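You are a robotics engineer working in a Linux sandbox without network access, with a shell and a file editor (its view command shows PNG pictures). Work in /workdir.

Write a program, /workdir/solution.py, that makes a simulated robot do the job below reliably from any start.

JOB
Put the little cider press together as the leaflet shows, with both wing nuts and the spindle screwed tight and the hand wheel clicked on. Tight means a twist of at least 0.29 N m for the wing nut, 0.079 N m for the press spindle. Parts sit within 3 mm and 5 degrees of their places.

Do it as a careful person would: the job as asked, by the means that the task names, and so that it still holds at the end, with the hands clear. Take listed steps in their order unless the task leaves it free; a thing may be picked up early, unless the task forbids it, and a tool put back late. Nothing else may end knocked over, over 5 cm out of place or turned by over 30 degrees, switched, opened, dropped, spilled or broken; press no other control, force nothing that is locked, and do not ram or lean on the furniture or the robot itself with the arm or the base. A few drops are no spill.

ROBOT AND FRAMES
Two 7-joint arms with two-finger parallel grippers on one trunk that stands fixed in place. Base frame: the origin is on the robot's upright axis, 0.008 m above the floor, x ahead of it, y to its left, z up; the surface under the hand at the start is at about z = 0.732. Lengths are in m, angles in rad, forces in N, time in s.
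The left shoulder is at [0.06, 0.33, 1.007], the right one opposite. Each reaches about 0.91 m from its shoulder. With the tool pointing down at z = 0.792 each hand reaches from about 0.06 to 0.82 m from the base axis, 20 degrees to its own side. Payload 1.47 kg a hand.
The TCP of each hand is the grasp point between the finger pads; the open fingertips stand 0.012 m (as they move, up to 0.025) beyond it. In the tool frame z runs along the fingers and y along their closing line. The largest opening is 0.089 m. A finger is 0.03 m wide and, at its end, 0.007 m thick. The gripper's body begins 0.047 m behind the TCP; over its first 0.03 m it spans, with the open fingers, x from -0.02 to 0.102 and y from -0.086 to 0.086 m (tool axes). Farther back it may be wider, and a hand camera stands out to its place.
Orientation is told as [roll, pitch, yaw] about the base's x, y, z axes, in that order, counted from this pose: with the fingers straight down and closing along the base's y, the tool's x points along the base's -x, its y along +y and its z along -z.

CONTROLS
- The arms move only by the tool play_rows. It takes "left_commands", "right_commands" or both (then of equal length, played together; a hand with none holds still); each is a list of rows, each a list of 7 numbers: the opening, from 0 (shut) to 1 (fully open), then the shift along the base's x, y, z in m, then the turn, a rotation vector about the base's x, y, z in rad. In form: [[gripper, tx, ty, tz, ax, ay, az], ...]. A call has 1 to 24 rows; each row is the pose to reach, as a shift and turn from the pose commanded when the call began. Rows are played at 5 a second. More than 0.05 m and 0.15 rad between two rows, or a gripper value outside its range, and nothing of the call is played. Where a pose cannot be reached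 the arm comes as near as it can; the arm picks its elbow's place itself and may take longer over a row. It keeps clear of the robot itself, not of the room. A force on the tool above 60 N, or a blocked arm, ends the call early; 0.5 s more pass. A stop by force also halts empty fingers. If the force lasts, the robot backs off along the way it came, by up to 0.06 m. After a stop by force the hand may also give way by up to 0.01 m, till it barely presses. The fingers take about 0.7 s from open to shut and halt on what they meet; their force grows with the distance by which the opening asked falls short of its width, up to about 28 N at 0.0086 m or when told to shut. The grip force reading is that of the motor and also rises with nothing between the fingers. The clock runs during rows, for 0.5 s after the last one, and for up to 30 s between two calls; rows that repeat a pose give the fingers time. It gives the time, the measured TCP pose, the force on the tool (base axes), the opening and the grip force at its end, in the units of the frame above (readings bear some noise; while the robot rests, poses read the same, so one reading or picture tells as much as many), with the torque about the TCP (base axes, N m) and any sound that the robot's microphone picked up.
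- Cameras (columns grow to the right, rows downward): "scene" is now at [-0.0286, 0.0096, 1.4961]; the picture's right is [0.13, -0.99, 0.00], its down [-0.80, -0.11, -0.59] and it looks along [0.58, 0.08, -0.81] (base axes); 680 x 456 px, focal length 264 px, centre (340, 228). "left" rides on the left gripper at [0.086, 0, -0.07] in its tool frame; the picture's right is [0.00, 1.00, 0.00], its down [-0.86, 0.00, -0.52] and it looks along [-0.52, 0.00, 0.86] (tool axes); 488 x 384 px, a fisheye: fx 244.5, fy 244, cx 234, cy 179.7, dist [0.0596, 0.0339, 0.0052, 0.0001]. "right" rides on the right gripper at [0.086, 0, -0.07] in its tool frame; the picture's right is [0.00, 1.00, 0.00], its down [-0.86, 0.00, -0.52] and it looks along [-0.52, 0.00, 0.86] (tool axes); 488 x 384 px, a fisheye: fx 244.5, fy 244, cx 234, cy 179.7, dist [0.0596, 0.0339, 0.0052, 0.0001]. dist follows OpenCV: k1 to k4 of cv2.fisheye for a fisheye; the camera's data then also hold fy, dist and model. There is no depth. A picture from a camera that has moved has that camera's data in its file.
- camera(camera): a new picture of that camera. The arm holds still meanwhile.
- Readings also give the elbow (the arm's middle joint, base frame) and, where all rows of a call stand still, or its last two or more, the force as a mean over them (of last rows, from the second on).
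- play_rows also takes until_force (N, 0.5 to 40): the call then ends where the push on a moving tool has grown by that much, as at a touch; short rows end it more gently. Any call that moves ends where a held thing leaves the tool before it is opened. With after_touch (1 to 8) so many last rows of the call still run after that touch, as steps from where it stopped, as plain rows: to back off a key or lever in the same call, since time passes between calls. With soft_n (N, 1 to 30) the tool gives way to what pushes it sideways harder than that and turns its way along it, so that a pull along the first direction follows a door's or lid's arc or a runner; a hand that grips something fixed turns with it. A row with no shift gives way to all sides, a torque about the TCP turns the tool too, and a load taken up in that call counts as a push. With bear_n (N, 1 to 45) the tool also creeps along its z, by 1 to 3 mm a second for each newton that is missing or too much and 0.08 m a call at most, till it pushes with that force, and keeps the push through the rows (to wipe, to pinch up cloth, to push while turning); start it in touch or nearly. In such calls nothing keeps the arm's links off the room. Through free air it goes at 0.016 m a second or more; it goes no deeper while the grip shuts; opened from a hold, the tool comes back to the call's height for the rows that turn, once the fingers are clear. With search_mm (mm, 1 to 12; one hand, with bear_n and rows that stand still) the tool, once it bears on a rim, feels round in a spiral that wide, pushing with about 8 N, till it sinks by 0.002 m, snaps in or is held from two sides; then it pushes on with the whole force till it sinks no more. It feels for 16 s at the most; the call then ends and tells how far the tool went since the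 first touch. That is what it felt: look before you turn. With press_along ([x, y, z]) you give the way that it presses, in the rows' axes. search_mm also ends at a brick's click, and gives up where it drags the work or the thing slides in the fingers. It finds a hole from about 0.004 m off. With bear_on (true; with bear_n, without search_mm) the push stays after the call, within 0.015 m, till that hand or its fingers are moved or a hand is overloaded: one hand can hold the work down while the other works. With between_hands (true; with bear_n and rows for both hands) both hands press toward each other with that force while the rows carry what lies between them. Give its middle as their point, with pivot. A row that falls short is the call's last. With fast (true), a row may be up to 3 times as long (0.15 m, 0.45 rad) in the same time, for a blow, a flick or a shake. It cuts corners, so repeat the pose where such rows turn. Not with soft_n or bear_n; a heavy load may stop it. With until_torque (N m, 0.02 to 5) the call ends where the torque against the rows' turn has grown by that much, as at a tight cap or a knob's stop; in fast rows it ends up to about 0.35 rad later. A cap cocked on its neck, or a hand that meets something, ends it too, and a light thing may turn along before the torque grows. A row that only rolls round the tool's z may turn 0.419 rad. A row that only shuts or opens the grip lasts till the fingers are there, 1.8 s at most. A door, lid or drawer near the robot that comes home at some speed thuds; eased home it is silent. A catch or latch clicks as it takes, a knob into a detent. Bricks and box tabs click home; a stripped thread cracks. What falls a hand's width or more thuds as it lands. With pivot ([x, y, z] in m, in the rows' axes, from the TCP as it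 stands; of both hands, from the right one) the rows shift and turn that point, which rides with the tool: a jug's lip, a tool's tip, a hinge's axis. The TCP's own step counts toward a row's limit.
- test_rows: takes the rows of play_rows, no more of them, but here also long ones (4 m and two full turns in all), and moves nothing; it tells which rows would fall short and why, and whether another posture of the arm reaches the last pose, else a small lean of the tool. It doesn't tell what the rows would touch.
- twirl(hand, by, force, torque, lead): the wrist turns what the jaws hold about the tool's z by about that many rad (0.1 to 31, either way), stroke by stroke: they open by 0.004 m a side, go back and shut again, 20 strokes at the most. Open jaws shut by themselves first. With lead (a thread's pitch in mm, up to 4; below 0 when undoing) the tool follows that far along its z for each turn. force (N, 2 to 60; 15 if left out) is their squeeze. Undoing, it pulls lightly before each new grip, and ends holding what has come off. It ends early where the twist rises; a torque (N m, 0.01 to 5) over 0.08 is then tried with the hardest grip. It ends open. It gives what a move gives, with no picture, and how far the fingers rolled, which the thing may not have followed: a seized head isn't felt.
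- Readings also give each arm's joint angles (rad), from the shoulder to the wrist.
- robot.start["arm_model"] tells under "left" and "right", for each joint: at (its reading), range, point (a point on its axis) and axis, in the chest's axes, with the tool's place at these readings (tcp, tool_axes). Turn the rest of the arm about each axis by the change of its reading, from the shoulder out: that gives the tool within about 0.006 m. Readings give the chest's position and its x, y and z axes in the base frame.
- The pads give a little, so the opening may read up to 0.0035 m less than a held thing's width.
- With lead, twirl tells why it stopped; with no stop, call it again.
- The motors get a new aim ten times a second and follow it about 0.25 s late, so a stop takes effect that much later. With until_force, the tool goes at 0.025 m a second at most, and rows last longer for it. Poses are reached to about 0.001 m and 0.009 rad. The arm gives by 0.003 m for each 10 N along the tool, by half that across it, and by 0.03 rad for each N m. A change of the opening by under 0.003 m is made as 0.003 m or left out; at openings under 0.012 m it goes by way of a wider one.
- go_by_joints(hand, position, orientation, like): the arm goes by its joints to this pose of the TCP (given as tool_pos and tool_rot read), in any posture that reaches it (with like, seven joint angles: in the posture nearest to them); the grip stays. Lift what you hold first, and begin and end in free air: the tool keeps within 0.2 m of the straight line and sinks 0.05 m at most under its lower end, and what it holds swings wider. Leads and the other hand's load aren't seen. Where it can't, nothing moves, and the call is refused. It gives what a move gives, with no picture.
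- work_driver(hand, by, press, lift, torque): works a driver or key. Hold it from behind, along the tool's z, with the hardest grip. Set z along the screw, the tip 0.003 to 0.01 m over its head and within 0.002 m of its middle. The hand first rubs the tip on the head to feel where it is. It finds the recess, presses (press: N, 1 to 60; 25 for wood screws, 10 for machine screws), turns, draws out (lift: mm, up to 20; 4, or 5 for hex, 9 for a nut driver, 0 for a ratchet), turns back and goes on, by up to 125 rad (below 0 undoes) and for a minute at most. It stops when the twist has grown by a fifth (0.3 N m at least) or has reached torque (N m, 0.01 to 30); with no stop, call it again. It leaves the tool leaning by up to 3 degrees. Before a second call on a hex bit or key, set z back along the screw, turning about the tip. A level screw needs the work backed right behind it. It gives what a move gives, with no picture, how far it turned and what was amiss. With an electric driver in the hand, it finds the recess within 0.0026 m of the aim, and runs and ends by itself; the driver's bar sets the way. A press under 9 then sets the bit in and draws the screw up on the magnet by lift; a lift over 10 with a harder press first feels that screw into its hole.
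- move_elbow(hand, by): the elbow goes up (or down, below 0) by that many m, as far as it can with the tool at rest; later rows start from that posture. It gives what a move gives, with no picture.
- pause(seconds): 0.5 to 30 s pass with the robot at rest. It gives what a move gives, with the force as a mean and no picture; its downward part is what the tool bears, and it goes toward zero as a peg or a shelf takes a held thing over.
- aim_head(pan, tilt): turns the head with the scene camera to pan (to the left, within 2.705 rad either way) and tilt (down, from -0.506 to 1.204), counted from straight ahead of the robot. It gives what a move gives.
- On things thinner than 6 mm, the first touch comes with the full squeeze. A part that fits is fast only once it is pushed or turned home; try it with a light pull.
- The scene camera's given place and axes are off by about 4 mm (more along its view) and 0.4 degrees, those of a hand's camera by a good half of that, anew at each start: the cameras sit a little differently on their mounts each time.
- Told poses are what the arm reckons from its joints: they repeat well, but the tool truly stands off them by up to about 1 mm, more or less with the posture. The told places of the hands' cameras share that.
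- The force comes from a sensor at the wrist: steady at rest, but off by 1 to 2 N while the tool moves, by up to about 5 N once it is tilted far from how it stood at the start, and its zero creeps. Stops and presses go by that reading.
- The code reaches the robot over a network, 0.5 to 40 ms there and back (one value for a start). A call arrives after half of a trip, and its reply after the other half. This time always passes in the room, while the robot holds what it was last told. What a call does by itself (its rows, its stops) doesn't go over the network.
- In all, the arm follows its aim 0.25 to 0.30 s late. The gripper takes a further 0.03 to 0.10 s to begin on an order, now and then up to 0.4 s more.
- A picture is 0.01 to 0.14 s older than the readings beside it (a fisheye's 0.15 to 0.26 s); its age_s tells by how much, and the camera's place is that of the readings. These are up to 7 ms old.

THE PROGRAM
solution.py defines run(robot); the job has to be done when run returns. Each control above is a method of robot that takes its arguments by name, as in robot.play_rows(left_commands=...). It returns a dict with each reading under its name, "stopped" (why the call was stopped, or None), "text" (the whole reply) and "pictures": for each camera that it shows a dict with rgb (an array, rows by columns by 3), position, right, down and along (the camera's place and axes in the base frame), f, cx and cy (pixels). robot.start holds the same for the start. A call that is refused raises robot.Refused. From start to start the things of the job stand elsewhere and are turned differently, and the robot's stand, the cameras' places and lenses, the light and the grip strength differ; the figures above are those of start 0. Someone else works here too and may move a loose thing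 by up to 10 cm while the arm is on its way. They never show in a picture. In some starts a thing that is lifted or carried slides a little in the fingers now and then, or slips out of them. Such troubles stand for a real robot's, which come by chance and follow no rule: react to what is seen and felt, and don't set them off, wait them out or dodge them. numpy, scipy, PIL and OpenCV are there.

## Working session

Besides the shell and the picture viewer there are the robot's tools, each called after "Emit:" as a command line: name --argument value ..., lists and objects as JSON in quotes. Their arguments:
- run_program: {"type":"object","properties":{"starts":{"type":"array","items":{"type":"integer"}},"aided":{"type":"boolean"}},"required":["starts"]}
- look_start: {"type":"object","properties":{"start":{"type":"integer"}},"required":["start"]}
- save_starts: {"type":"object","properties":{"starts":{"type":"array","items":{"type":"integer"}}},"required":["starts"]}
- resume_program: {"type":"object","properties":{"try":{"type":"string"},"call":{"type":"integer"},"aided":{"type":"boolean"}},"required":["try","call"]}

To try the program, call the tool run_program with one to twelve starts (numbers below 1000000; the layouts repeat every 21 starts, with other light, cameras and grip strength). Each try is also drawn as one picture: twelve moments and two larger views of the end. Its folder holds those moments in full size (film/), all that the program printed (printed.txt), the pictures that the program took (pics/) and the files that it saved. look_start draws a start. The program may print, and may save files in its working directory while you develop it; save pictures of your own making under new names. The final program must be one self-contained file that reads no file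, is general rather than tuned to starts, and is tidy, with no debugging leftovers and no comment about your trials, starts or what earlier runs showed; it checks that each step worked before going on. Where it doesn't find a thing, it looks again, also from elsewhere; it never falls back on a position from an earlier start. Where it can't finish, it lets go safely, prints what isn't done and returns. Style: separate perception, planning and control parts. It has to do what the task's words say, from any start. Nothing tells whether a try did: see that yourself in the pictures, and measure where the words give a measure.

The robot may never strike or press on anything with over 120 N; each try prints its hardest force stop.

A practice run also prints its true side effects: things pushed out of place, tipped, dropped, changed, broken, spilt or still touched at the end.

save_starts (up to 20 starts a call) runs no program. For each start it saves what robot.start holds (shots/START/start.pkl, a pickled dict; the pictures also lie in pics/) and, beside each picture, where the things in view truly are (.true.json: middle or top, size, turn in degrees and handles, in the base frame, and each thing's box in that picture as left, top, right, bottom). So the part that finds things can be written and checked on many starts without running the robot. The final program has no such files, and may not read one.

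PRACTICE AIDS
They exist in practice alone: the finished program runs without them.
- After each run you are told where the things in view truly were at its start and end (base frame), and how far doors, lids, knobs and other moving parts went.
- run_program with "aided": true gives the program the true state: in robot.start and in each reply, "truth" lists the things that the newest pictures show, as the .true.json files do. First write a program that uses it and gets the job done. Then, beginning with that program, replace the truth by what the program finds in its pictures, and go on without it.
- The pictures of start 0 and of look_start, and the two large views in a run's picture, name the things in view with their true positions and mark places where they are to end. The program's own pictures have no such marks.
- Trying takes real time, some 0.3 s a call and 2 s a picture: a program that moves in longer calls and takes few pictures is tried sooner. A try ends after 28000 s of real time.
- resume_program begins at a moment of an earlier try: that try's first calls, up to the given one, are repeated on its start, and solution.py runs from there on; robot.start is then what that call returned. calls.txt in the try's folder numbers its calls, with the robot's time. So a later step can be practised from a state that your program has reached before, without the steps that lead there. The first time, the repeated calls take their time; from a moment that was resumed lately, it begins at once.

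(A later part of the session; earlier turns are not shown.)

```bash
cd /workdir && cat src/80*.py dev/dbg.py dev/resume.py dev/build.py dev/ed.py
```

```text
# ======================================================================================
# The job
# ======================================================================================

class Job(Crew):
    """The steps of the leaflet."""

    def __init__(self, robot):
        super().__init__(robot)
        self.unconfirmed = None

    def draw_pan_near(self):
        """Draws the pan to where both arms reach all of it, clearing its track first."""
        layout = self.layout
        place, track, blockers = plan_pan_place(layout, [hand.kinematics.shoulder for hand in self.hands.values()])
        for thing in blockers:
            self.lay_aside(thing, [track])
        plans = {side: plan_drag(layout, hand.kinematics, place) for side, hand in self.hands.items()}
        side = max(plans, key=lambda side: plans[side][0])
        if norm(place - layout.pan) > 0 and plans[side][0] > -9:
            self.hand(side).drag_pan(*plans[side][1:], place)
        self.gauge()

    def plan(self, thing, places_for, depth, to_mount=True):
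        """A hand and its plan to bring the thing to one of the places for its side, or None."""
        for side in self.sides_for(thing.position):
            plan = plan_transfer(self.layout, self.hands[side].kinematics, thing, places_for(side), depth, to_mount)
            if plan:
                return self.hand(side), plan
        return None, None

    def relocate(self, thing, keep_clear):
        """Lays the thing onto a free place, if a hand can take it; tells whether it did."""
        self.locate(thing)
        hand, plan = self.plan(thing, lambda side: spare_places(self.layout, thing, side, keep_clear), 0.01, False)
        if plan:
            hand.pick(thing, plan.grasp)
            hand.set_down(plan.place)
        return bool(plan)

    def lay_aside(self, thing, keep_clear=()):
        """Lays the thing onto a free place; neighbours that keep the fingers from it go first."""
        if not self.relocate(thing, keep_clear) and not any(
                self.relocate(other, keep_clear) and self.relocate(thing, keep_clear)
                for other in neighbours(self.layout, thing)):
            raise Surprise(f"the {thing.name} cannot be taken")

    def part_for(self, seat):
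        """The part that is meant for the seat: the nearest of its kind when the seat's turn comes."""
        shoulders = [hand.kinematics.shoulder for hand in self.hands.values()]
        thing = min(self.layout.named(seat.name), key=lambda thing: (
            thing.seat is not seat, min(norm(thing.position - shoulder) for shoulder in shoulders)))
        thing.seat = seat
        return thing

    def fetch(self, thing):
        """Takes the part; returns the hand and the pose on the pan to which it can bring the part."""
        layout, seat = self.layout, thing.seat
        for _ in range(4):
            self.locate(thing)
            hand, plan = self.plan(thing, lambda side: [layout.pan @ place for place in seat.places], seat.depth)
            if plan:
                place = inverse(layout.pan) @ plan.place
                hand.pick(thing, plan.grasp)
                return hand, place
            self.lay_aside(thing)
        raise Trouble(f"the {thing.name} cannot be brought to its place")

    def mount(self, seat):
        """Sets a part into its seat and sees that it sits there."""
        layout, thing = self.layout, self.part_for(seat)
        if thing is not self.unconfirmed:
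            if layout.leaning_staves() and norm(thing.middle[:2] - layout.pan[:2, 3]) < 0.03:
                self.lay_aside(thing)
                self.right_staves()
            hand, place = self.fetch(thing)
            for listener in self.hands.values():
                listener.sounds = ""
            hand.insert(seat, place)
            self.unconfirmed = hand.release()
        self.confirm(thing)

    def confirm(self, thing):
        """Looks whether the part that was just let go sits in its seat, and how the staves stand."""
        layout, seat = self.layout, thing.seat
        views = self.working.look_at(thing.middle, 0.2, 2)
        layout.follow_pan(views, (thing.shape, raised(thing.frame, -seat.fall)))
        self.unconfirmed = None
        home = flat((layout.pan @ seat.frame)[:3, 3], heading(thing.frame[:3, 0]))
        fit = layout.fit_in_seat(views, thing, home, thing.frame)
        if not is_seated(fit, home, seat.tilt):
            thing.frame, thing.lost = fit.frame, fit.support < 0.3
            layout.follow_staves(views)
            raise Trouble(f"the {thing.name} does not sit in its place")
        layout.note_mounted(thing, fit.frame)
        if thing.name in BASKET:
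            layout.follow_staves(views)

    def right_staves(self):
        """Stands up the staves that lean in their slots, as far as the fingers get at them."""
        layout = self.layout
        for _ in range(3):
            plans = [(side, plan_righting(layout, hand.kinematics, stave), stave)
                     for side, hand in self.hands.items() for stave in layout.leaning_staves()]
            righted = []
            for side, grasp, stave in plans:
                if grasp and stave not in righted:
                    self.hand(side).enclose(grasp)
                    stave.frame = stave.seat.frame
                    righted.append(stave)
            if not righted:
                return
            views = self.working.look_at(carry(layout.pan, righted[-1].middle), 0.22, 3)
            layout.follow_pan(views)
            layout.follow_staves(views)

    def screw_tight(self):
        """Screws the part that was mounted last down onto the beam."""
        layout, part = self.layout, self.layout.mounted[-1]
        thread, foot = THREADS[part.name], shift(*part.seat.frame[:2, 3], BEAM_TOP)

        def turning(hand):
            return plan_turning(hand.kinematics, layout.pan @ foot @ turn(Z, heading(part.frame[:3, 0])), thread)

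        def sight(views):
            layout.follow_pan(views)
            fit = fit_screw(views, part.shape, layout.pan @ foot)
            if fit.support < 0.3:
                raise Surprise(f"the {part.name} is not where it was")
            part.frame = inverse(layout.pan) @ fit.frame

        hand = max(self.hands.values(), key=lambda hand: turning(hand)[1] + 0.15 * (hand is self.working))
        self.hand(hand.side).travel(raised(turning(hand)[0], HOVER + 0.005), thread.opening)
        sight([hand.look()])
        tool = turning(hand)[0]
        hand.travel(raised(tool, HOVER))
        hand.screw_tight(part, tool)
        sight(hand.look_at((layout.pan @ foot)[:3, 3], 0.18, 2))
        if abs(part.position[2] - BEAM_TOP) > 3 * MM:
            raise Trouble(f"the {part.name} is tight but not down on the beam")
        part.frame = foot @ turn(Z, heading(part.frame[:3, 0]))

    def click_wheel_on(self):
        """Presses the wheel home, unless it has clicked as it was set on."""
        layout, wheel = self.layout, self.layout.mounted[-1]
        if not any(hand.has_clicked() for hand in self.hands.values()):
            hand = self.hand("right")
            hand.press_on(carry(layout.pan @ wheel.frame, Z * WHEEL_HUB), (15, 25, 35, 45, 45))
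            if not hand.has_clicked():
                raise Trouble("the wheel does not click on")

    def steps(self):
        yield "looking the table over", self.survey
        yield "drawing the pan near", self.draw_pan_near
        for seat in SEATS:
            yield f"mounting the {seat.name}", functools.partial(self.mount, seat)
            if seat.name in BASKET:
                yield "standing the staves upright", self.right_staves
            if seat.name in THREADS:
                yield f"screwing the {seat.name} tight", self.screw_tight
        yield "clicking the wheel on", self.click_wheel_on

    def put_back(self, hand):
        """Lays the hand's load onto a free place."""
        load, layout = hand.load, self.layout
        places = spare_places(layout, load, hand.side)
        tools = [place @ inverse(load.frame) for place in places]
        scores = rate_places(layout.relief(), hand.kinematics, tools, [hand.grasp.release] * len(tools), 0.01)
        for best in np.argsort(-scores):
            if scores[best] > -9 and hand.can_reach(raised(tools[best], 0.02)):
                return hand.set_down(places[best])
        raise Trouble(f"there is no place to lay the {load.name} down")

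    def recover(self, trouble):
        """Empties the hands and, after a surprise, looks again at everything."""
        for hand in self.hands.values():
            if lowest(hand.pose, hand.points()) < self.layout.table + 0.25:
                hand.rise(HOVER)
            if hand.load is not None:
                self.put_back(hand)
        if isinstance(trouble, Surprise) and self.layout.things:
            self.take_stock()

    def persist(self, step, attempts=6):
        """Does a step, trying again after a trouble; tells whether it is done."""
        trouble = None
        for _ in range(attempts):
            try:
                if trouble is not None:
                    self.recover(trouble)
                step()
                return True
            except Trouble as new_trouble:
                print(f"Trouble: {new_trouble}.")
                trouble = new_trouble
        return False

    def withdraw(self):
        self.recover(None)
        for hand in self.hands.values():
            hand.park()


def run(robot):
    job = Job(robot)
    steps = list(job.steps())
    while steps and job.persist(steps[0][1]):
        steps.pop(0)
    if not job.persist(job.withdraw):
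        print("The hands could not be withdrawn.")
    if steps:
        print("Not done: " + "; ".join(dict.fromkeys(label for label, _ in steps)) + ".")
    else:
        print("The cider press is put together.")
import pickle as _pk, time as _time, sys as _sys
np.set_printoptions(precision=1, suppress=True, linewidth=200)
_call, _look = Arm.call, Arm.look
_count = [0]; _t0 = _time.time(); _state = {}
def _dbg_call(self, control, **a):
    try: r = _call(self, control, **a)
    finally: _count[0] += 1
    notes = [l for l in r["text"].split("\n") if (l.split(":")[0] not in r or l.startswith(("stopped", "heard"))) and "joints allow" not in l and l != "taken" and "as much as was asked" not in l and not l.startswith("truth")]
    for l in notes:
        if "push on the tool grew" not in l and "force grew" not in l and "torque grew" not in l and "it sank and bears" not in l: print(f"   #{_count[0]} {self.side[0]} !", l[:330])
    if control != "camera": _pk.dump((_count[0], self.side, control, a, self.pose, self.joints, self.force, self.torque, self.opening, r["stopped"], [l for l in r["text"].split("\n") if l.split(":")[0] not in r]), open("calls.pk", "ab"))
    if "search_mm" in a: print("   #%d search z %.1f" % (_count[0], self.pose[2, 3] * 1000))
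    if r.get("truth"): _state["truth"] = r["truth"]
    return r
def _dbg_look(self):
    v = _look(self); v.tag = f"v{_count[0]:04d}{self.side[0]}"
    _pk.dump(dict(frame=v.frame, tool=v.tool, opening=v.opening, picture=v.picture, correction=self.correction, truth=_state.get("truth")), open(v.tag + ".pkl", "wb"))
    return v
_init = View.__init__
def _dbg_init(self, picture, *a, **k):
    _init(self, picture, *a, **k); self.picture = picture
View.__init__ = _dbg_init
Arm.call, Arm.look = _dbg_call, _dbg_look
def say(a, tag=""):
    print(f"#{_count[0]}", tag, "p", a.pose[:3, 3] * 1000, "F", a.force, "T", (a.torque*100).round(), "w %.1f" % (a.opening * 1000), "gf", a._reading("grip_force"))
def show(tag, f):
    fr = getattr(f, "frame", f)
    print(tag, fr[:3, 3] * 1000, "x", (fr[:3, 0] * 1000).round(), "z", (fr[:3, 2] * 1000).round(), "" if fr is f else "sup %.2f n %d" % (f.support, f.count))
_depth = [0]
def _trace_fit(name, guess_at):
    inner = globals()[name]
    def outer(*a, **k):
        _depth[0] += 1
        try: f = inner(*a, **k)
        finally: _depth[0] -= 1
        if not _depth[0]:
            vs = a[0] if isinstance(a[0], list) else [a[0]] if isinstance(a[0], View) else []
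            g = f[0] if isinstance(f, list) and f else f
            if isinstance(g, Fit):
                d = difference(a[guess_at], g.frame) if guess_at is not None else None
                print("  ", name, a[1].name if len(a) > 1 and isinstance(a[1], Kind) else "", *[getattr(v, "tag", "?") for v in vs], "sup %.2f n %d" % (g.support, g.count), "at", g.frame[:3, 3] * 1000,
                      *(["d", d[:3] * 1000, np.degrees(d[3:])] if d is not None else ["scores", [round(x.score, 2) for x in f]] if isinstance(f, list) else []))
                _pk.dump((name, [getattr(v, "tag", "?") for v in vs], a[1].name if len(a) > 1 and isinstance(a[1], Kind) else None, a[guess_at] if guess_at is not None else None, g.frame, g.support), open("fits.pk", "ab"))
        return f
    globals()[name] = outer
for _n, _g in (("fit_pose", 2), ("fit_resting", 2), ("fit_closely", 2), ("fit_held", 2), ("fit_press", 2), ("fit_seated", 2), ("fit_screw", 2), ("find_press", 2), ("search", None), ("find_pan", None)):
    _trace_fit(_n, _g)
def _trace(cls, name, after):
    inner = getattr(cls, name)
    def outer(self, *a, **k):
        r = inner(self, *a, **k); after(self, a, k, r); return r
    setattr(cls, name, outer)
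_trace(Hand, "lower", lambda h, a, k, r: print("   #%d lower %.0fN left %.1f dxy" % (_count[0], a[1], r * 1000), (h.pose[:2, 3] - a[0][:2, 3]) * 1000, "F", h.force))
_trace(Arm, "grip", lambda h, a, k, r: a[0] == 0 and not _state.get("screwing") and print("   #%d shut %.1f F" % (_count[0], r * 1000), h.force, "tilt %.0f" % np.degrees(angle_between(h.pose[:3, 2], -Z))))
_screw, _twist = Hand.screw_tight, Arm.twist
def _dbg_screw(self, *a):
    _state["screwing"] = log = []
    log.append("")
    try: return _screw(self, *a)
    finally: print("   twists", *log, "tilt %.1f" % np.degrees(angle_between(self.pose[:3, 2], -Z))); _state["screwing"] = None
def _dbg_twist(self, angle, *a, **k):
    r = _twist(self, angle, *a, **k); _state.get("screwing", []).append(("S" if angle > .1 else "") + "%.0f" % (self.torque[2] * 100)); return r
Hand.screw_tight, Arm.twist = _dbg_screw, _dbg_twist
_fs = Layout.follow_staves
def _dbg_fs(self, views):
    _depth[0] += 1
    try: _fs(self, views)
    finally: _depth[0] -= 1
    print("   leans", *["%d:%.0f" % (SLOTS.index(p.seat.frame) if False else round((np.degrees(heading(p.seat.frame[:3, 3])) - 15) / 30) % 12, np.degrees(difference(np.eye(4), inverse(p.seat.frame) @ p.frame)[4]) if False else np.degrees(p.frame[:3, 2] @ p.seat.frame[:3, 0])) for p in self.mounted if p.name == "stave"], "| true", _true_leans())
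Layout.follow_staves = _dbg_fs
def _true_parts():
    T = _state.get("truth") or []; t = [t for t in T if t["name"] == "press pan"]
    if not t: return []
    t = t[0]; a = np.radians(t["yaw"]); P = flat(np.array([*t["centre"][:2], t["foot_top_z"][0]]) + 0.0115 * bearing(a + PI / 2), a)
    return [(t["name"].split()[-1], carry(inverse(P), t["centre"]) * 1000, t.get("tilt")) for t in T if t["name"] != "press pan"]
def _true_leans():
    return [(round((np.degrees(heading(c)) - 15) / 30) % 12, round(norm(c[:2]), 1), tilt) for n, c, tilt in _true_parts() if n == "stave" and norm(c[:2]) < 125 and tilt >= 2]
_trace(Hand, "enclose", lambda h, a, k, r: print("   #%d enclosed" % _count[0]))
_trace(Arm, "raise_elbow", lambda h, a, k, r: print("   #%d elbow %s %.2f" % (_count[0], h.side[0], h.joints[2])))
_trace(Arm, "ease_off", lambda h, a, k, r: norm((h.force - a[0])[:2]) > 1 and print("   #%d eased" % _count[0], h.force - a[0]))
_calibrate = calibrate
def calibrate(*a):
    c, s = _calibrate(*a); print("   calibrate", difference(np.eye(4), c) * 1000, "%.2f" % s); return c, s
if "Job" in globals():
    _steps = Job.steps
    def _dbg_steps(self):
        for label, step in _steps(self):
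            if any(w in label for w in globals().get("SKIP", ())): continue
            def wrapped(label=label, step=step):
                if "upright" in label: return step()
                h = self.hands["left"]; print("== #%d %s t=%.0f real=%.0f" % (_count[0], label, h.readings.get("time", 0), _time.time() - _t0), flush=True)
                _pk.dump(dict(layout=[self.layout.table, self.layout.pan, [(t.name, t.frame) for t in self.layout.mounted], [(t.name, t.frame, t.doubtful, t.lost) for t in self.layout.things]],
                              hands={s: (h.correction, h.asked) for s, h in self.hands.items()}, readings={k: v for k, v in h.readings.items() if k != "pictures"}, label=label, start={k: h.robot.start[k] for k in ("arm_model", "chest position", "chest axes")}), open("state%04d.pk" % _count[0], "wb"))
                return step()
            yield label, wrapped
    Job.steps = _dbg_steps
    _run = run
    def run(robot):
        _run(robot); _final(robot)
def _final(robot):
    if _state.get("truth"):
        _state["truth"] = robot.camera(camera="scene")["truth"]
        print("FINAL", _true_leans(), sum(n == "stave" and abs(norm(c[:2]) - 66) < 3 for n, c, _ in _true_parts()), *[f"{n} {c} {t}" for n, c, t in _true_parts() if n != "stave"])
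    print("." * 1500)
def restore(robot, path):
    s = _pk.load(open('/workdir/' + path, 'rb')); st = int(path.split('start')[1].split('/')[0]) % 21
    base = _pk.load(open('/workdir/shots/%d/start.pkl' % min(st, 19), 'rb'))
    robot.start = {**base, **s.get('start', {})}; job = Job(robot); L = job.layout
    L.table, L.pan = s['layout'][:2]
    def mk(n, f, *flags):
        t = Thing(KINDS[n], f, RACK if n == 'rack' else None)
        if flags: t.doubtful, t.lost = flags
        return t
    L.mounted = [mk(*t) for t in s['layout'][2]]; L.things = [mk(*t) for t in s['layout'][3]]
    for p in L.mounted: p.seat = min((s for s in SEATS if s.name == p.name), key=lambda s: norm(s.frame[:3, 3] - p.position))
    for side, h in job.hands.items(): h.correction, h.asked = s['hands'][side]
    job.hands['left'].call('pause', seconds=.5)
    return job
def go_on(robot, path, stop=None):
    job = restore(robot, path); steps = list(job.steps()); label = _pk.load(open('/workdir/' + path, 'rb'))['label']
    n = len(job.layout.mounted); i = 0
    while n: n -= steps[i][0].startswith('mounting'); i += 1
    while steps[i][0] != label: i += 1
    for l, s in steps[i:]:
        if stop and stop in l: break
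        if not job.persist(s): print('Not done', l); break
    job.persist(job.withdraw); _final(robot)
import glob,sys
def source(): return ''.join(open(f).read() for f in sorted(glob.glob('/workdir/src/*.py'))).rstrip('\n')+'\n'
if __name__=='__main__':
    s=source()
    for f in sys.argv[1:]: s+='\n\n'+open(f).read()
    open('/workdir/solution.py','w').write(s)
    compile(s,'solution.py','exec')
def sub(f,a,b,n=1):
    s=open(f).read(); assert s.count(a)>=1,(f,a); open(f,'w').write(s.replace(a,b) if n==0 else s.replace(a,b,n))
def cut(f,start,end,new=''):
    s=open(f).read(); a=s.index(start); b=s.index(end,a+1) if end else len(s); open(f,'w').write(s[:a]+new+s[b:])
```

```bash
cd /workdir && cat dev/lib.py tmp/v.py tmp/t6.py tmp/t13.py; ls runs | tail -20; ls runs/032_start39 | grep -v '^v' ; df -h /workdir | tail -1
```

```text
import sys,pickle,glob,os,json,time; sys.path.insert(0,'/workdir/dev')
import build
open('/workdir/tmp/sol_mod.py','w').write(build.source()); sys.path.insert(0,'/workdir/tmp')
from sol_mod import *
from rect import tile
np.set_printoptions(precision=2,suppress=True,linewidth=170)
def rpy_pose(p,r): return pose(p,Rotation.from_euler('xyz',r).as_matrix()@np.diag([-1.,1,-1]))
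NOM=pose((0.086,0,-0.07),np.array([[0,1,0],[-.8566,0,-.516],[-.516,0,.8566]]).T)
def load(f,corr=np.eye(4),opening=None):
    d=pickle.load(open(f,'rb')); r=d.get('read',{}); tool=None; op=None; h=None
    if d.get('model')=='fisheye':
        if 'left_tool_pos' in r:
            h='left' if norm(d['position']-np.array(r['left_tool_pos']))<.13 and abs(norm(d['position']-np.array(r['left_tool_pos']))-.111)<abs(norm(d['position']-np.array(r['right_tool_pos']))-.111) else 'right'
            tool=rpy_pose(r[h+'_tool_pos'],r[h+'_tool_rot']); op=r[h+'_grip_width']
        else:
            tool=View(d).frame@inverse(NOM); op=0.0888
    v=View(d,corr,tool,op if opening is None else opening); v.d=d; v.hand=h; return v
def draw(v,shape,frame,sc=3,pad=12,gam=.65,box=None,extra=()):
    P=shape.seen_from(carry(inverse(frame),v.eye)); ok=~shape.hides(P,carry(inverse(frame),v.eye)); W=carry(frame,P); ok&=v.shows(W)
    uv=v.project(W[ok])
    H,Wd=v.rgb.shape[:2]
    if box is None: box=[int(max(0,uv[:,0].min()-pad)),int(max(0,uv[:,1].min()-pad)),int(min(Wd,uv[:,0].max()+pad)),int(min(H,uv[:,1].max()+pad))] if len(uv) else [0,0,Wd,H]
    im=(255*(v.d['rgb'][box[1]:box[3],box[0]:box[2],::-1]/255.)**gam).astype(np.uint8)
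    if sc>20: sc=sc/max(im.shape[:2])
    im=cv2.resize(im,None,fx=sc,fy=sc,interpolation=cv2.INTER_CUBIC)
    for p in (uv-box[:2]+.5)*sc-.5: cv2.circle(im,(int(round(p[0]*8)),int(round(p[1]*8))),7,(0,255,0),-1,cv2.LINE_AA,3)
    return im
def bundle(views,model,x0,sig,reaches=(6,4,3,2,2,1.5,1.5),hand=True):
    """model(x)-> (shape, [frame per view], [camera correction per view]); same sample count for all x"""
    x=np.array(x0,float); sig=np.array(sig,float); free=np.nonzero(sig>0)[0]
    def pts(x):
        sh,fr,co=model(x); out=[]
        for i,(v,f,c) in enumerate(zip(views,fr,co)):
            s=sh[i] if isinstance(sh,list) else sh
            cf=v.frame@c; e=carry(inverse(f),cf[:3,3]); P=s.seen_from(e); out.append((s,f,cf,e,P,v.project(carry(f,P),cf)))
        return out
    for reach in reaches:
        base=pts(x); obs=[]
        for v,(s,f,cf,e,P,uv) in zip(views,base):
            old=v.frame; v.frame=cf; W=carry(f,P); ok=~s.hides(P,e)
            t=v.tool
            if not hand: v.tool=None
            ok&=v.shows(W); v.tool=t
            obs.append((ok,*v.edges_near(W[ok],s.tangents[ok]@f[:3,:3].T,reach)) if ok.any() else (ok,np.zeros((0,2)),np.zeros((0,2)),np.zeros(0))); v.frame=old
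        def res(b): return np.concatenate([np.sum((o[1]-bb[5][o[0]])*o[2],1) for o,bb in zip(obs,b)])
        r=res(base); w=np.concatenate([o[3] for o in obs]); J=np.zeros((len(r),len(free)))
        for k,j in enumerate(free):
            y=x.copy(); y[j]+=1e-5; J[:,k]=(r-res(pts(y)))/1e-5
        d=np.zeros(len(free))
        for it in range(6):
            e=r-J@d; ww=w/(1+(e/max(.4,reach/5))**2)*.5
            H=J.T@(J*ww[:,None])+np.diag(1/sig[free]**2); d=np.linalg.solve(H,J.T@(ww*r)-(x-x0)[free]/sig[free]**2)
        x[free]+=d
    e=r-J@d; sd=np.zeros(len(x)); sd[free]=np.sqrt(np.diag(np.linalg.inv(H)))
    return x,sd,(np.mean(w*(abs(e)<1)),np.sqrt(np.average(np.minimum(e*e,1),weights=w)))
def tw(x): return nudged(np.eye(4),np.asarray(x))
def truth(v,name): return [t for t in v.d['truth'] if t['name']==name]
def true_pan(v):
    t=truth(v,'press pan')[0]; a=np.radians(t['yaw']); return flat(np.array([*t['centre'][:2],t['foot_top_z'][0]])+0.0115*bearing(a+PI/2),a)

def mount_fix(vs):
    m=np.mean([inverse(u.tool)@u.frame for u in vs],0); m=pose(m[:3,3],Rotation.from_matrix(m[:3,:3]).as_matrix())
    for v in vs: v.tool=v.frame@inverse(m)
_C={}
def corr(st,hn):
    f='/workdir/tmp/corr.pkl'
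    if not _C and os.path.exists(f): _C.update(pickle.load(open(f,'rb')))
    if (st,hn) not in _C:
        vs=[load(f'/workdir/runs/007_start{st}/{hn}{n}.pkl') for n in range(6)]; mount_fix(vs)
        _C[st,hn]=calibrate(vs[2:],true_pan(vs[0]))[0]; pickle.dump(_C,open(f,'wb'))
    return _C[st,hn]
def sv(st,n): return load(f'/workdir/runs/007_start{st}/{n}.pkl',corr(st,n[0]) if n!='scene' else np.eye(4))
def rays(v,uv):
    from cam import Cam
    c=Cam(v.d); c.p=v.eye; c.R=v.frame[:3,:3]; return c
def lv(f):
    d=pickle.load(open(f,'rb')); v=View(d['picture'],d['correction'],d['tool'],d['opening']); v.d=d['picture']; return v
def true_rack(v):
    s=truth(v,'oak stave'); P=np.array([t['centre'] for t in s]); assert len(P)==12
    c=P.mean(0); u=np.linalg.svd(P[:,:2]-c[:2])[2][0]; return flat([c[0],c[1],c[2]-.06],heading(u))
def state(path):
    s=pickle.load(open('/workdir/runs/'+path,'rb')); L=Layout(); L.table,L.pan=s['layout'][:2]
    mk=lambda n,f: Thing(KINDS[n],f,RACK if n=='rack' else None)
    L.mounted=[mk(*t[:2]) for t in s['layout'][2]]; L.things=[mk(*t[:2]) for t in s['layout'][3]]
    for p in L.mounted: p.seat = min((s for s in SEATS if s.name == p.name), key=lambda s: norm(s.frame[:3, 3] - p.position))
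    return L,{h:Kinematics(s['start'],h) for h in ('left','right')},s
import sys; sys.path.insert(0,'/workdir/dev')
from lib import *
SH={k:v.shape for k,v in KINDS.items()}
def fits(run):
    f=open(f'/workdir/runs/{run}/fits.pk','rb'); out=[]
    while True:
        try: out.append(pickle.load(f))
        except EOFError: return out
if __name__=='__main__':
    ims=[]
    for a in sys.argv[1:]:
        run,tag,*rest=a.split(':'); v=lv(f'/workdir/runs/{run}/{tag}.pkl'); fs=[f for f in fits(run) if tag in f[1]]
        if rest and rest[0]=='full' or not fs: ims.append(cv2.resize((255*(v.d['rgb'][...,::-1]/255.)**.65).astype(np.uint8),None,fx=1,fy=1)); continue
        f=fs[0]; name=f[2] or rest[0]; fr=v.tool@f[4] if f[0]=='fit_held' else f[4]
        ims.append(draw(v,SH[name],fr,420,int(rest[1]) if len(rest)>1 else 25))
    tile(ims,3,'/workdir/tmp/a.png')
import sys; sys.path.insert(0,'/workdir/tmp'); sys.path.insert(0,'/workdir/dev')
from v import *
def tr(run,tag):
    d=pickle.load(open(f'/workdir/runs/{run}/{tag}.pkl','rb')); T=d['truth']
    t=[t for t in T if t['name']=='press pan'][0]; a=np.radians(t['yaw']); P=flat(np.array([*t['centre'][:2],t['foot_top_z'][0]])+0.0115*bearing(a+PI/2),a)
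    print(run,tag,'pan',P[:3,3]*1000,t['yaw'])
    for t in T:
        c=carry(inverse(P),t['centre'])
        if norm(c[:2])<.12 and t['name']!='press pan': print('   ',t['name'],'r %.1f ang %.1f z %.1f'%(norm(c[:2])*1000,np.degrees(heading(c)),c[2]*1000),np.array(t['size'])*1000,(np.array(t['foot_top_z'])-P[2,3])*1000,{k:v for k,v in t.items() if k not in('name','centre','size','foot_top_z','yaw','box','boxes')})
if __name__=='__main__':
    for a in sys.argv[1:]: tr(*a.split(':'))
import sys; sys.path.insert(0,'/workdir/tmp'); sys.path.insert(0,'/workdir/dev')
from v import *
import re
def parts(run,tag):
    T=pickle.load(open(f'/workdir/runs/{run}/{tag}.pkl','rb'))['truth']
    t=[t for t in T if t['name']=='press pan'][0]; a=np.radians(t['yaw']); P=flat(np.array([*t['centre'][:2],t['foot_top_z'][0]])+0.0115*bearing(a+PI/2),a)
    return P,[(t['name'].split()[-1],carry(inverse(P),t['centre'])*1000,t['tilt']) for t in T]
if __name__=='__main__':
  for run in sys.argv[1:]:
    run=run.split('/')[-1]; txt=open(f'/workdir/runs/{run}/printed.txt').read()
    if 'mounting the hoop t' not in txt: continue
    txt=txt[txt.index('mounting the hoop t'):]
    held=re.search(r'fit_held +(v\w+)',txt)[1]; after=re.search(r'fit_seated +(v\w+)',txt)[1]; low=re.findall(r'lower 5N left (\S+)',txt)[1]
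    v=lv(f'/workdir/runs/{run}/{held}.pkl'); P,A=parts(run,held); g=carry(inverse(P),v.tool[:3,3]); P,B=parts(run,after)
    print(run,'grip ang %.0f (mod30 %.0f)'%(np.degrees(heading(g)),np.degrees(heading(g))%30),'left',low,'hoop',[(c.round(1),t) for n,c,t in A if n=='hoop'][0],[(c.round(1),t) for n,c,t in B if n=='hoop'][0],[(round(np.degrees(wrap(heading(c)-heading(g)))),round(norm(c[:2]),1),t) for n,c,t in B if n=='stave' and t>=2])
025_start34
026_start26
027_start26
028_start0
029_start26
030_start0
031_start26
032_start35
032_start36
032_start37
032_start38
032_start39
032_start40
032_start41
032_start42
032_start43
032_start44
032_start45
032_start54
033_start40
calls.txt
film
film.png
fits.pk
pics
printed.txt
solution.py
state0000.pk
state0024.pk
state0072.pk
state0107.pk
state0127.pk
state0149.pk
state0177.pk
state0202.pk
state0225.pk
state0254.pk
state0275.pk
state0300.pk
state0327.pk
state0348.pk
state0370.pk
state0395.pk
state0417.pk
state0443.pk
state0504.pk
state0541.pk
state0577.pk
state0655.pk
state0684.pk
state0704.pk
state0726.pk
state0746.pk
state0766.pk
/dev/vda        252G  4.4G   77G   6% /
```

```bash
cd /workdir && sed -n '/#746/,$p' runs/032_start39/printed.txt | cut -c1-200 | head -40
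```

```text
== #746 mounting the nut t=1514 real=1451
Trouble: the nut cannot be taken.
   #749 elbow r -0.09
   #759 elbow r 0.02
   find_press  sup 0.59 n 3072 at [452.5  87.6 739.1] d [-0.2  0.1 -0.1] [ 0.  0. -0.]
   fit_resting board v0755r v0753r v0757r sup 0.64 n 687 at [ 725.1 -162.1  739.2] d [ 1.2 -1.   0.7] [ 0.   0.  -0.2]
   fit_resting wheel v0753r v0755r sup 0.44 n 502 at [ 921.9 -285.6  737.1] d [-0.4 -1.   0.1] [1.1 1.1 0. ]
   fit_resting spindle v0755r v0757r v0753r sup 0.41 n 522 at [637.6 -79.8 752. ] d [ 1.8 -0.9  0.7] [-2.3 -2.5 -0.1]
   fit_resting nut v0753r v0755r v0751r sup 0.58 n 409 at [ 785.7 -206.4  752. ] d [-0.1 -0.6  1.3] [0.5 0.7 0.2]
== #766 mounting the nut t=1555 real=1478
Trouble: the nut cannot be taken.
Not done: mounting the nut; screwing the nut tight; mounting the spindle; screwing the spindle tight; mounting the wheel; clicking the wheel on.
FINAL [] 12 hoop [  0.1   0.7 122. ] 0 ram [ 0.1  0.7 95. ] 0 crossbar [ -0.1  -0.3 189. ] 0
........................................................................................................................................................................................................
```

```bash
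cd /workdir && sed -n '/#655/,/#704/p' runs/032_start39/printed.txt | cut -c1-200 | head -30; T=$(sed -n '/#655/,/#704/p' runs/032_start39/printed.txt | grep fit_closely | head -1 | grep -o 'v0[0-9]*[rl]' | tr '\n' ' '); set -- $T; python3 tmp/v.py 032_start39:$1:nut:60 032_start39:$2:nut:60 032_start39:$1:full
```

```text
== #655 mounting the nut t=1337 real=1313
   fit_closely nut v0659r v0663r sup 0.67 n 284 at [ 785.9 -205.7  750.7] d [ 0.2 -0.2  2.8] [-15.7   3.8  -3.3]
Trouble: the nut cannot be taken.
   #667 elbow r 0.07
   #675 elbow r 0.02
   find_press  sup 0.58 n 3072 at [452.4  87.3 738.8] d [-0.2 -0.6  0.5] [ 0.  0. -0.]
   fit_resting board v0673r v0671r v0677r sup 0.66 n 687 at [ 724.6 -162.1  739.1] d [ 0.7 -0.9  0.6] [ 0.   0.  -0.1]
   fit_resting wheel v0671r v0673r sup 0.41 n 502 at [ 921.2 -286.5  736.2] d [-1.  -1.9 -0.9] [-1.5  5.1 -0. ]
   fit_resting spindle v0673r v0677r v0671r sup 0.42 n 522 at [637.7 -80.1 751.9] d [ 1.9 -1.1  0.6] [-3.2 -3.6 -0.2]
   fit_resting nut v0671r v0673r v0669r sup 0.57 n 414 at [ 785.9 -206.3  751.4] d [ 0.1 -0.5  0.6] [0.5 0.8 0.1]
== #684 mounting the nut t=1389 real=1352
Trouble: the nut cannot be taken.
   #687 elbow r -0.02
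   #695 elbow r 0.01
   find_press  sup 0.60 n 3069 at [452.5  87.7 739.2] d [0.  0.3 0.5] [ 0.  0. -0.]
   fit_resting board v0693r v0691r v0697r sup 0.63 n 687 at [ 724.8 -161.8  739.1] d [ 1.  -0.6  0.7] [ 0.   0.  -0.1]
   fit_resting wheel v0691r v0693r sup 0.42 n 501 at [ 920.6 -285.6  738.3] d [-1.7 -0.9  1.3] [-0.2  8.1 -0. ]
   fit_resting spindle v0693r v0697r v0691r sup 0.44 n 522 at [637.  -79.6 753.7] d [ 1.2 -0.7  2.4] [-3.  -3.2  0.2]
   fit_resting nut v0691r v0693r v0689r sup 0.55 n 407 at [ 785.8 -206.   751.2] d [-0.1 -0.3  0.4] [ 1.6  1.3 -0.3]
== #704 mounting the nut t=1430 real=1386
```

View /workdir/tmp/a.png

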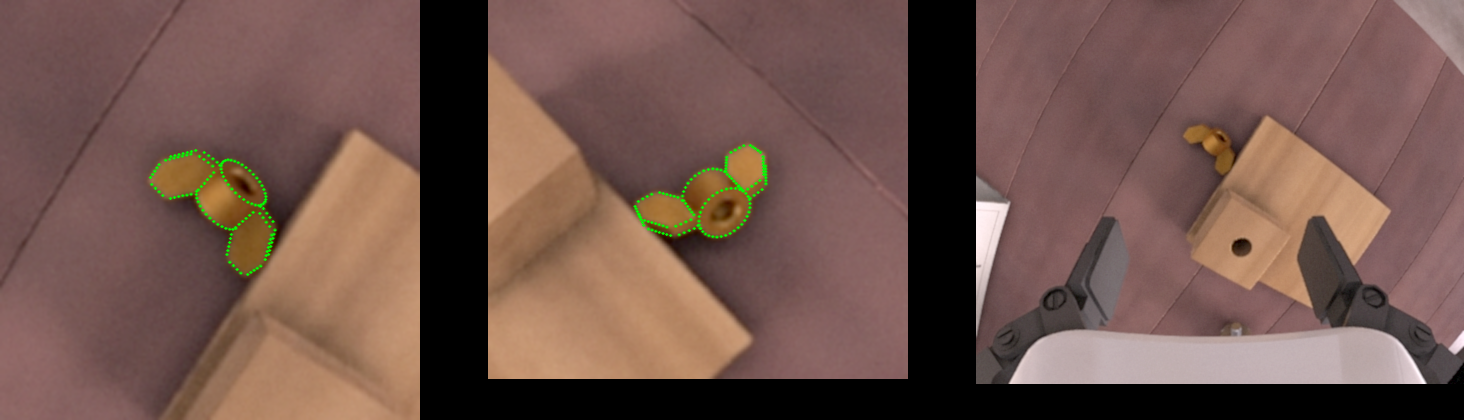

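```bash
cd /workdir && grep -l "slipped" runs/*/printed.txt; for r in 032_start36 032_start38 032_start40 032_start44; do echo "--- $r"; grep -n -B4 -A6 "slipped" runs/$r/printed.txt | cut -c1-170; done; ls -d runs/0[123]* | tr '\n' ' '
```

```text
runs/018_start3/printed.txt
runs/021_start0/printed.txt
runs/032_start36/printed.txt
runs/032_start38/printed.txt
runs/032_start40/printed.txt
runs/032_start44/printed.txt
--- 032_start36
168-   #362 lower 5N left -0.3 dxy [ 0.4 -0.3] F [ 0.2 -0.5 -0.3]
169-   #363 shut 10.1 F [ 0.  -0.5 -0.6] tilt 12
170-   #365 l ! heard: thud
171-   #365 l ! stopped in row 12 (left hand): the held thing left the tool; the commanded pose is now the measured one
172:Trouble: the stave has slipped out of the fingers.
173-== #366 mounting the stave t=747 real=733
174-   search stave sup 0.21 n 396 at [690.3 154.4 748.4] scores [0.59, 0.48, 0.48]
175-   #376 elbow l -0.01
176-   #380 elbow r 0.01
177-   #388 elbow r 0.02
178-   #395 elbow l -0.02
--- 032_start38
32-   fit_resting plate v0092l sup 0.69 n 123 at [508.3 427.3 748.4] d [ 0.  -0.2  0.3] [0. 0. 0.]
33-   #94 lower 5N left 0.2 dxy [-0.  -0.3] F [-0.4  0.6  0. ]
34-   #95 shut 16.0 F [-0.8  0.4  0.8] tilt 0
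35-   #96 l ! stopped in row 3 (left hand): the held thing left the tool; the commanded pose is now the measured one
36:Trouble: the plate has slipped out of the fingers.
37-== #97 mounting the plate t=213 real=294
38-   search plate sup 0.74 n 409 at [509.7 427.9 747.5] scores [1.5, 0.34, 0.23]
39-   fit_closely plate v0106l v0109l sup 0.75 n 270 at [509.7 428.6 748.2] d [-0.   0.7  0.6] [0. 0. 0.]
40-   fit_resting plate v0114l sup 0.70 n 124 at [509.7 428.1 748.5] d [-0.  -0.5  0.3] [0. 0. 0.]
41-   #117 lower 5N left 0.3 dxy [-1.   0.5] F [-0.5  0.3 -0.2]
42-   #120 shut 16.0 F [-0.4  0.4  0. ] tilt 0
--
299-   #1026 lower 5N left -0.2 dxy [-0.  -0.8] F [-0.7  1.5 -0.8]
300-   #1027 shut 54.4 F [-0.6  1.6 -0.7] tilt 31
301-   #1029 r ! heard: thud
302-   #1029 r ! stopped in row 5 (right hand): the held thing left the tool; the commanded pose is now the measured one
303:Trouble: the wheel has slipped out of the fingers.
304-== #1030 mounting the wheel t=2006 real=2362
305-   #1038 elbow r -0.03
306-   search wheel sup 0.64 n 688 at [ 888.  -419.8  746.2] scores [1.48, 0.32, 0.23]
307-   #1043 elbow r 0.02
308-   fit_closely wheel v1047r v1051r sup 0.58 n 422 at [ 887.2 -420.2  749. ] d [-0.9 -0.4  2.8] [-0.4  1.6  0. ]
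309-   fit_resting wheel v1055r sup 0.72 n 230 at [ 887.2 -420.1  749.4] d [-0.   0.1  0.4] [0.1 2.  0. ]
--- 032_start40
219-   fit_resting beam v0508r sup 0.81 n 159 at [ 448.3 -421.9  740.8] d [-0.3 -0.   0.4] [ 0.   0.  -0.1]
220-   #511 lower 5N left -0.3 dxy [-0.7  0.5] F [-0.3  0.4  0. ]
221-   #512 shut 30.0 F [-0.6  0.   0.1] tilt 0
222-   #514 r ! stopped in row 4 (right hand): the held thing left the tool; the commanded pose is now the measured one
223:Trouble: the beam has slipped out of the fingers.
224-== #515 mounting the beam t=1029 real=925
225-   #524 elbow r -0.48
226-   search beam sup 0.74 n 692 at [ 447.9 -422.5  739.7] scores [1.51, 0.8, 0.77]
227-   fit_closely beam v0531r v0534r sup 0.75 n 440 at [ 447.7 -422.4  740.3] d [-0.3  0.1  0.6] [ 0.   0.  -0.2]
228-   fit_resting beam v0538r sup 0.82 n 159 at [ 447.9 -422.5  740.7] d [ 0.2 -0.1  0.4] [0. 0. 0.]
229-   #541 lower 5N left -0.2 dxy [ 1.1 -0.3] F [-0.1  0.2 -0.1]
--- 032_start44
62-   fit_resting stave v0140l sup 0.63 n 80 at [680.  319.  752.1] d [ 1.  -0.6 -0.1] [0.  0.  0.1]
63-   #142 lower 5N left 0.4 dxy [-0.1  0.2] F [ 0.1  0.  -0.3]
64-   #143 shut 10.0 F [0.1 0.  0.1] tilt 12
65-   #144 l ! stopped in row 3 (left hand): the held thing left the tool; the commanded pose is now the measured one
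66:Trouble: the stave has slipped out of the fingers.
67-== #145 mounting the stave t=325 real=385
68-   search stave sup 0.15 n 346 at [801.1 217.2 751.3] scores [0.6, 0.58, 0.53]
69-   #165 elbow l 0.01
70-   search stave sup 0.17 n 199 at [446.2 644.  751.3] scores [0.75, 0.73, 0.61]
71-Trouble: the stave is not to be found.
72-== #171 mounting the stave t=370 real=418
runs/010_start0 runs/011_start0 runs/012_start0 runs/013_start0 runs/014_start0 runs/015_start0 runs/016_start0 runs/017_start0 runs/018_start0 runs/018_start1 runs/018_start2 runs/018_start3 runs/019_start2 runs/020_start1 runs/020_start2 runs/020_start4 runs/021_start0 runs/021_start1 runs/021_start5 runs/022_start0 runs/022_start1 runs/023_start0 runs/023_start1 runs/024_start1 runs/025_start23 runs/025_start24 runs/025_start25 runs/025_start26 runs/025_start27 runs/025_start28 runs/025_start29 runs/025_start30 runs/025_start31 runs/025_start32 runs/025_start33 runs/025_start34 runs/026_start26 runs/027_start26 runs/028_start0 runs/029_start26 runs/030_start0 runs/031_start26 runs/032_start35 runs/032_start36 runs/032_start37 runs/032_start38 runs/032_start39 runs/032_start40 runs/032_start41 runs/032_start42 runs/032_start43 runs/032_start44 runs/032_start45 runs/032_start54 runs/033_start40 
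```

```bash
cd /workdir && grep -n "left the tool\|thud" runs/*/printed.txt | cut -c1-150; for r in 018_start3 021_start0; do grep -n -B4 -A2 "slipped" runs/$r/printed.txt | cut -c1-170 | head -12; done; ls runs/032_start36 | grep v03[67]; ls runs/032_start44 | grep v01[45]
```

```text
runs/018_start3/printed.txt:59:   #152 l ! stopped in row 5 (left hand): the held thing left the tool; the commanded pose is now the measured one
runs/021_start0/printed.txt:43:   #110 r ! stopped in row 3 (right hand): the held thing left the tool; the commanded pose is now the measured one
runs/027_start26/printed.txt:33:   #77 r ! stopped in row 4 (right hand): the held thing left the tool; the commanded pose is now the measured one
runs/032_start36/printed.txt:170:   #365 l ! heard: thud
runs/032_start36/printed.txt:171:   #365 l ! stopped in row 12 (left hand): the held thing left the tool; the commanded pose is now the measured one
runs/032_start37/printed.txt:270:   #778 r ! stopped in row 3 (right hand): the held thing left the tool; the commanded pose is now the measured one
runs/032_start38/printed.txt:35:   #96 l ! stopped in row 3 (left hand): the held thing left the tool; the commanded pose is now the measured one
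runs/032_start38/printed.txt:301:   #1029 r ! heard: thud
runs/032_start38/printed.txt:302:   #1029 r ! stopped in row 5 (right hand): the held thing left the tool; the commanded pose is now the measured one
runs/032_start40/printed.txt:222:   #514 r ! stopped in row 4 (right hand): the held thing left the tool; the commanded pose is now the measured one
runs/032_start44/printed.txt:65:   #144 l ! stopped in row 3 (left hand): the held thing left the tool; the commanded pose is now the measured one
75-    ~~~~~~~~~~~^^^^^^^^^^^^^^^^^^^^^^^^^^^^^^^^^^^^^^^^^^^^^^^^^^^^^^^^^^^^^^^^^^^^^^^^^^^^^^
76-  File "solution.py", line 1396, in travel
77-    reply = self.play(brisk + brisk[-1:])
78-  File "solution.py", line 1383, in play
79:    raise Trouble(f"the {thing.name} has slipped out of the fingers")
80:<run_path>.Trouble: the stave has slipped out of the fingers
58-  File "solution.py", line 1413, in rise
59-    self.play(straight(self.pose, raised(self.pose, height), step) + [raised(self.pose, height)])
60-    ~~~~~~~~~^^^^^^^^^^^^^^^^^^^^^^^^^^^^^^^^^^^^^^^^^^^^^^^^^^^^^^^^^^^^^^^^^^^^^^^^^^^^^^^^^^^^
61-  File "solution.py", line 1383, in play
62:    raise Trouble(f"the {thing.name} has slipped out of the fingers")
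63:<run_path>.Trouble: the nut has slipped out of the fingers
v0360l.pkl
v0369l.pkl
v0371l.pkl
v0374l.pkl
v0140l.pkl
v0148l.pkl
v0150l.pkl
v0153l.pkl
v0156r.pkl
v0158r.pkl
```

```bash
cd /workdir && for r in 35 37 38 39 40 41 42 43 45 54; do echo "--- $r"; awk '/mounting the ram t/{f=1} /mounting the beam t/{f=0} f' runs/032_start$r/printed.txt | grep "fit_held\|fit_seated\|lower\|shut" | cut -c1-150; grep FINAL runs/032_start$r/printed.txt | grep -o "ram [^a-z]*"; done
```

```text
--- 35
   #562 lower 5N left -0.8 dxy [0.  0.1] F [0.  0.6 0.1]
   #563 shut 25.5 F [-0.6  0.7  0.1] tilt 23
   fit_held  v0569r sup 0.71 n 162 at [-42.   -0.1 107.7] d [-0.9 -0.6  0.1] [ 0.1 -0.2  0.3]
   #575 lower 5N left 0.8 dxy [-1.   0.7] F [-0.2  1.2 -0.3]
   fit_seated  v0580r v0582r sup 0.76 n 365 at [504.4  12.9 768.6] d [-1.9 -1.1 -0. ] [-0.2 -0.1  0. ]
ram [ 0.5 -2.5 95. ] 0
--- 37
   #482 lower 5N left 0.3 dxy [ 0.5 -0.1] F [0.1 1.6 0.5]
   #483 shut 26.0 F [-0.6  1.3  0.6] tilt 0
   fit_held  v0486r sup 0.68 n 208 at [ -0.5  -0.1 112.6] d [-0.2 -0.1  0.6] [-0.  -0.3  0. ]
   #492 lower 5N left 0.3 dxy [0.9 0.1] F [ 0.   1.7 -2. ]
   fit_seated  v0497r v0499r sup 0.62 n 444 at [450.3  78.9 779.3] d [ 0.8 -1.2  0.7] [ 0.1 -0.2  0. ]
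   #505 lower 3N left 0.2 dxy [0.3 0.1] F [0.6 0.  0.1]
ram [ 0.8  0.5 95. ] 0
--- 38
   #490 lower 5N left -0.8 dxy [ 0.1 -0.4] F [-0.6  0.6  0. ]
   #491 shut 26.0 F [-1.8  0.3  3. ] tilt 0
   fit_held  v0494r sup 0.69 n 211 at [ -1.2  -0.2 112.9] d [-0.3 -0.5  0.5] [ 0.2 -0.4  0. ]
   #500 lower 5N left 1.3 dxy [ 0.4 -0. ] F [-0.6  0.4 -1.8]
   fit_seated  v0505r v0507r sup 0.64 n 449 at [523.2  22.2 785.6] d [-0.4 -0.7  1.2] [ 0.1 -0.1  0. ]
ram [ 1.4 -0.5 95. ] 0 
--- 39
   #458 lower 5N left -0.2 dxy [0.5 0. ] F [-0.1  0.7  0. ]
   #459 shut 26.0 F [-0.6  1.   0. ] tilt 23
   fit_held  v0462r sup 0.68 n 169 at [-41.4   0.3 107.8] d [0.2 0.1 0.1] [ 0.  -0.1  0.1]
   #466 lower 5N left 0.7 dxy [0.3 1.4] F [-0.1  0.7 -2.1]
   fit_seated  v0471r v0475r sup 0.70 n 448 at [453.6  87.6 775.5] d [0.8 0.5 0.4] [-0.3 -0.3 -0. ]
   #480 lower 3N left -0.4 dxy [-0.  0.] F [-0.3 -0.1  0.5]
   #488 lower 3N left 0.1 dxy [0.5 0.1] F [-0.3 -0.2  0.2]
ram [ 0.1  0.7 95. ] 0 
--- 40
   #479 lower 5N left -0.3 dxy [-0.8  0.2] F [-0.1 -0.2 -0.2]
   #480 shut 25.9 F [-0.5  0.   0.2] tilt 0
   fit_held  v0483r sup 0.71 n 210 at [ -0.3   0.1 114.4] d [-0.3  0.9  3.1] [-0.3 -0.4  0. ]
   #488 lower 5N left 0.9 dxy [-0.  -0.8] F [-0.1 -0.1  0.1]
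   fit_seated  v0493r v0496r sup 0.69 n 439 at [577.3  20.2 775.3] d [ 0.9  1.8 -0.6] [ 0.4 -0.   0. ]
ram [-2.9  1.3 95. ] 0
--- 41
   #469 lower 5N left 0.4 dxy [-0.3  0.6] F [0.1 0.3 0.3]
   #470 shut 25.6 F [ 0.1 -0.1  0.6] tilt 0
   fit_held  v0473r sup 0.75 n 209 at [  0.7  -0.2 112. ] d [0.5 0.1 0.3] [-0.  -0.2  0. ]
   #477 lower 5N left 0.5 dxy [0.1 0.9] F [-0.1  0.   0.5]
   fit_seated  v0482r v0484r sup 0.77 n 362 at [504.2  12.3 770.3] d [-0.8  0.4  0.4] [-0.1  0.3  0. ]
ram [-0.7 -1.5 95. ] 0
--- 42
   #429 lower 5N left -0.4 dxy [-0.   0.3] F [0.6 0.5 0.3]
   #430 shut 25.8 F [1.8 0.2 0.2] tilt 0
   fit_held  v0434r sup 0.64 n 208 at [ -0.1  -0.4 111. ] d [-0.4 -0.5  0.3] [ 0.1 -0.7  0. ]
   #438 lower 5N left 0.2 dxy [ 0.2 -0.5] F [ 0.5  0.4 -2.1]
   fit_seated  v0443r v0445r sup 0.65 n 358 at [521.2  66.3 769.8] d [-1.5  1.   0.8] [0.2 0.4 0. ]
   #449 lower 3N left 0.3 dxy [ 0.1 -0.3] F [-0.2 -0.3  0.4]
   #465 lower 3N left 0.1 dxy [ 0.2 -0.2] F [-0.7  0.1  0.6]
   #475 lower 3N left 0.3 dxy [ 0.8 -0.1] F [-0.4  0.   0.6]
ram [-1.3 -1.4 95. ] 0 
--- 43
   #461 lower 5N left -0.3 dxy [0.  0.4] F [ 0.   0.2 -0.1]
   #462 shut 26.1 F [ 0.6 -0.5 -0.3] tilt 0
   fit_held  v0465r sup 0.73 n 209 at [  1.9  -0.2 111.3] d [ 1.3 -0.3 -0.1] [ 0.1  0.7 -0. ]
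   #471 lower 5N left 1.2 dxy [1.2 0.8] F [ 0.2  0.2 -1.7]
   fit_seated  v0476r v0478r sup 0.76 n 363 at [509.8  20.  773.2] d [0.8 0.7 0.6] [0.1 0.  0. ]
   #482 lower 3N left 0.2 dxy [0.2 0.3] F [-0.2  0.2 -0.1]
   #498 lower 3N left 0.1 dxy [0.2 0.4] F [-0.2  0.3  0. ]
ram [-0.2  0.5 95. ] 0 
--- 45
   #446 lower 5N left -0.3 dxy [0.1 0.1] F [0.6 0.4 0.4]
   #447 shut 25.9 F [-0.2 -0.1  0.5] tilt 0
   fit_held  v0453r sup 0.71 n 211 at [  0.2  -0.3 112.7] d [-0.4 -0.1  0.6] [ 0.1 -0.4 -0. ]
   #459 lower 5N left 1.3 dxy [0.2 0. ] F [ 0.7  0.2 -1.8]
   fit_seated  v0464r v0466r sup 0.68 n 453 at [511.6  -8.6 782.5] d [-0.8  0.8  0.3] [-0.1  0.   0. ]
ram [-1.1 -1.4 95. ] 0
--- 54
   #580 lower 5N left -0.6 dxy [-0.3  0.1] F [0.2 0.6 1.1]
   #581 shut 26.0 F [0.  0.8 1.1] tilt 11
   fit_held  v0587r sup 0.65 n 203 at [-16.3   0.3 120.5] d [3.3 0.2 7.9] [-0.  2. -0.]
   #593 lower 5N left 2.6 dxy [ 0.4 -0.1] F [ 0.4  1.2 -1.9]
   fit_seated  v0598r v0600r sup 0.61 n 444 at [461.4  57.6 772.2] d [-0.8 -2.6 -0.5] [-0.   0.1  0. ]
ram [ 3.  -0.7 95. ] 0
```

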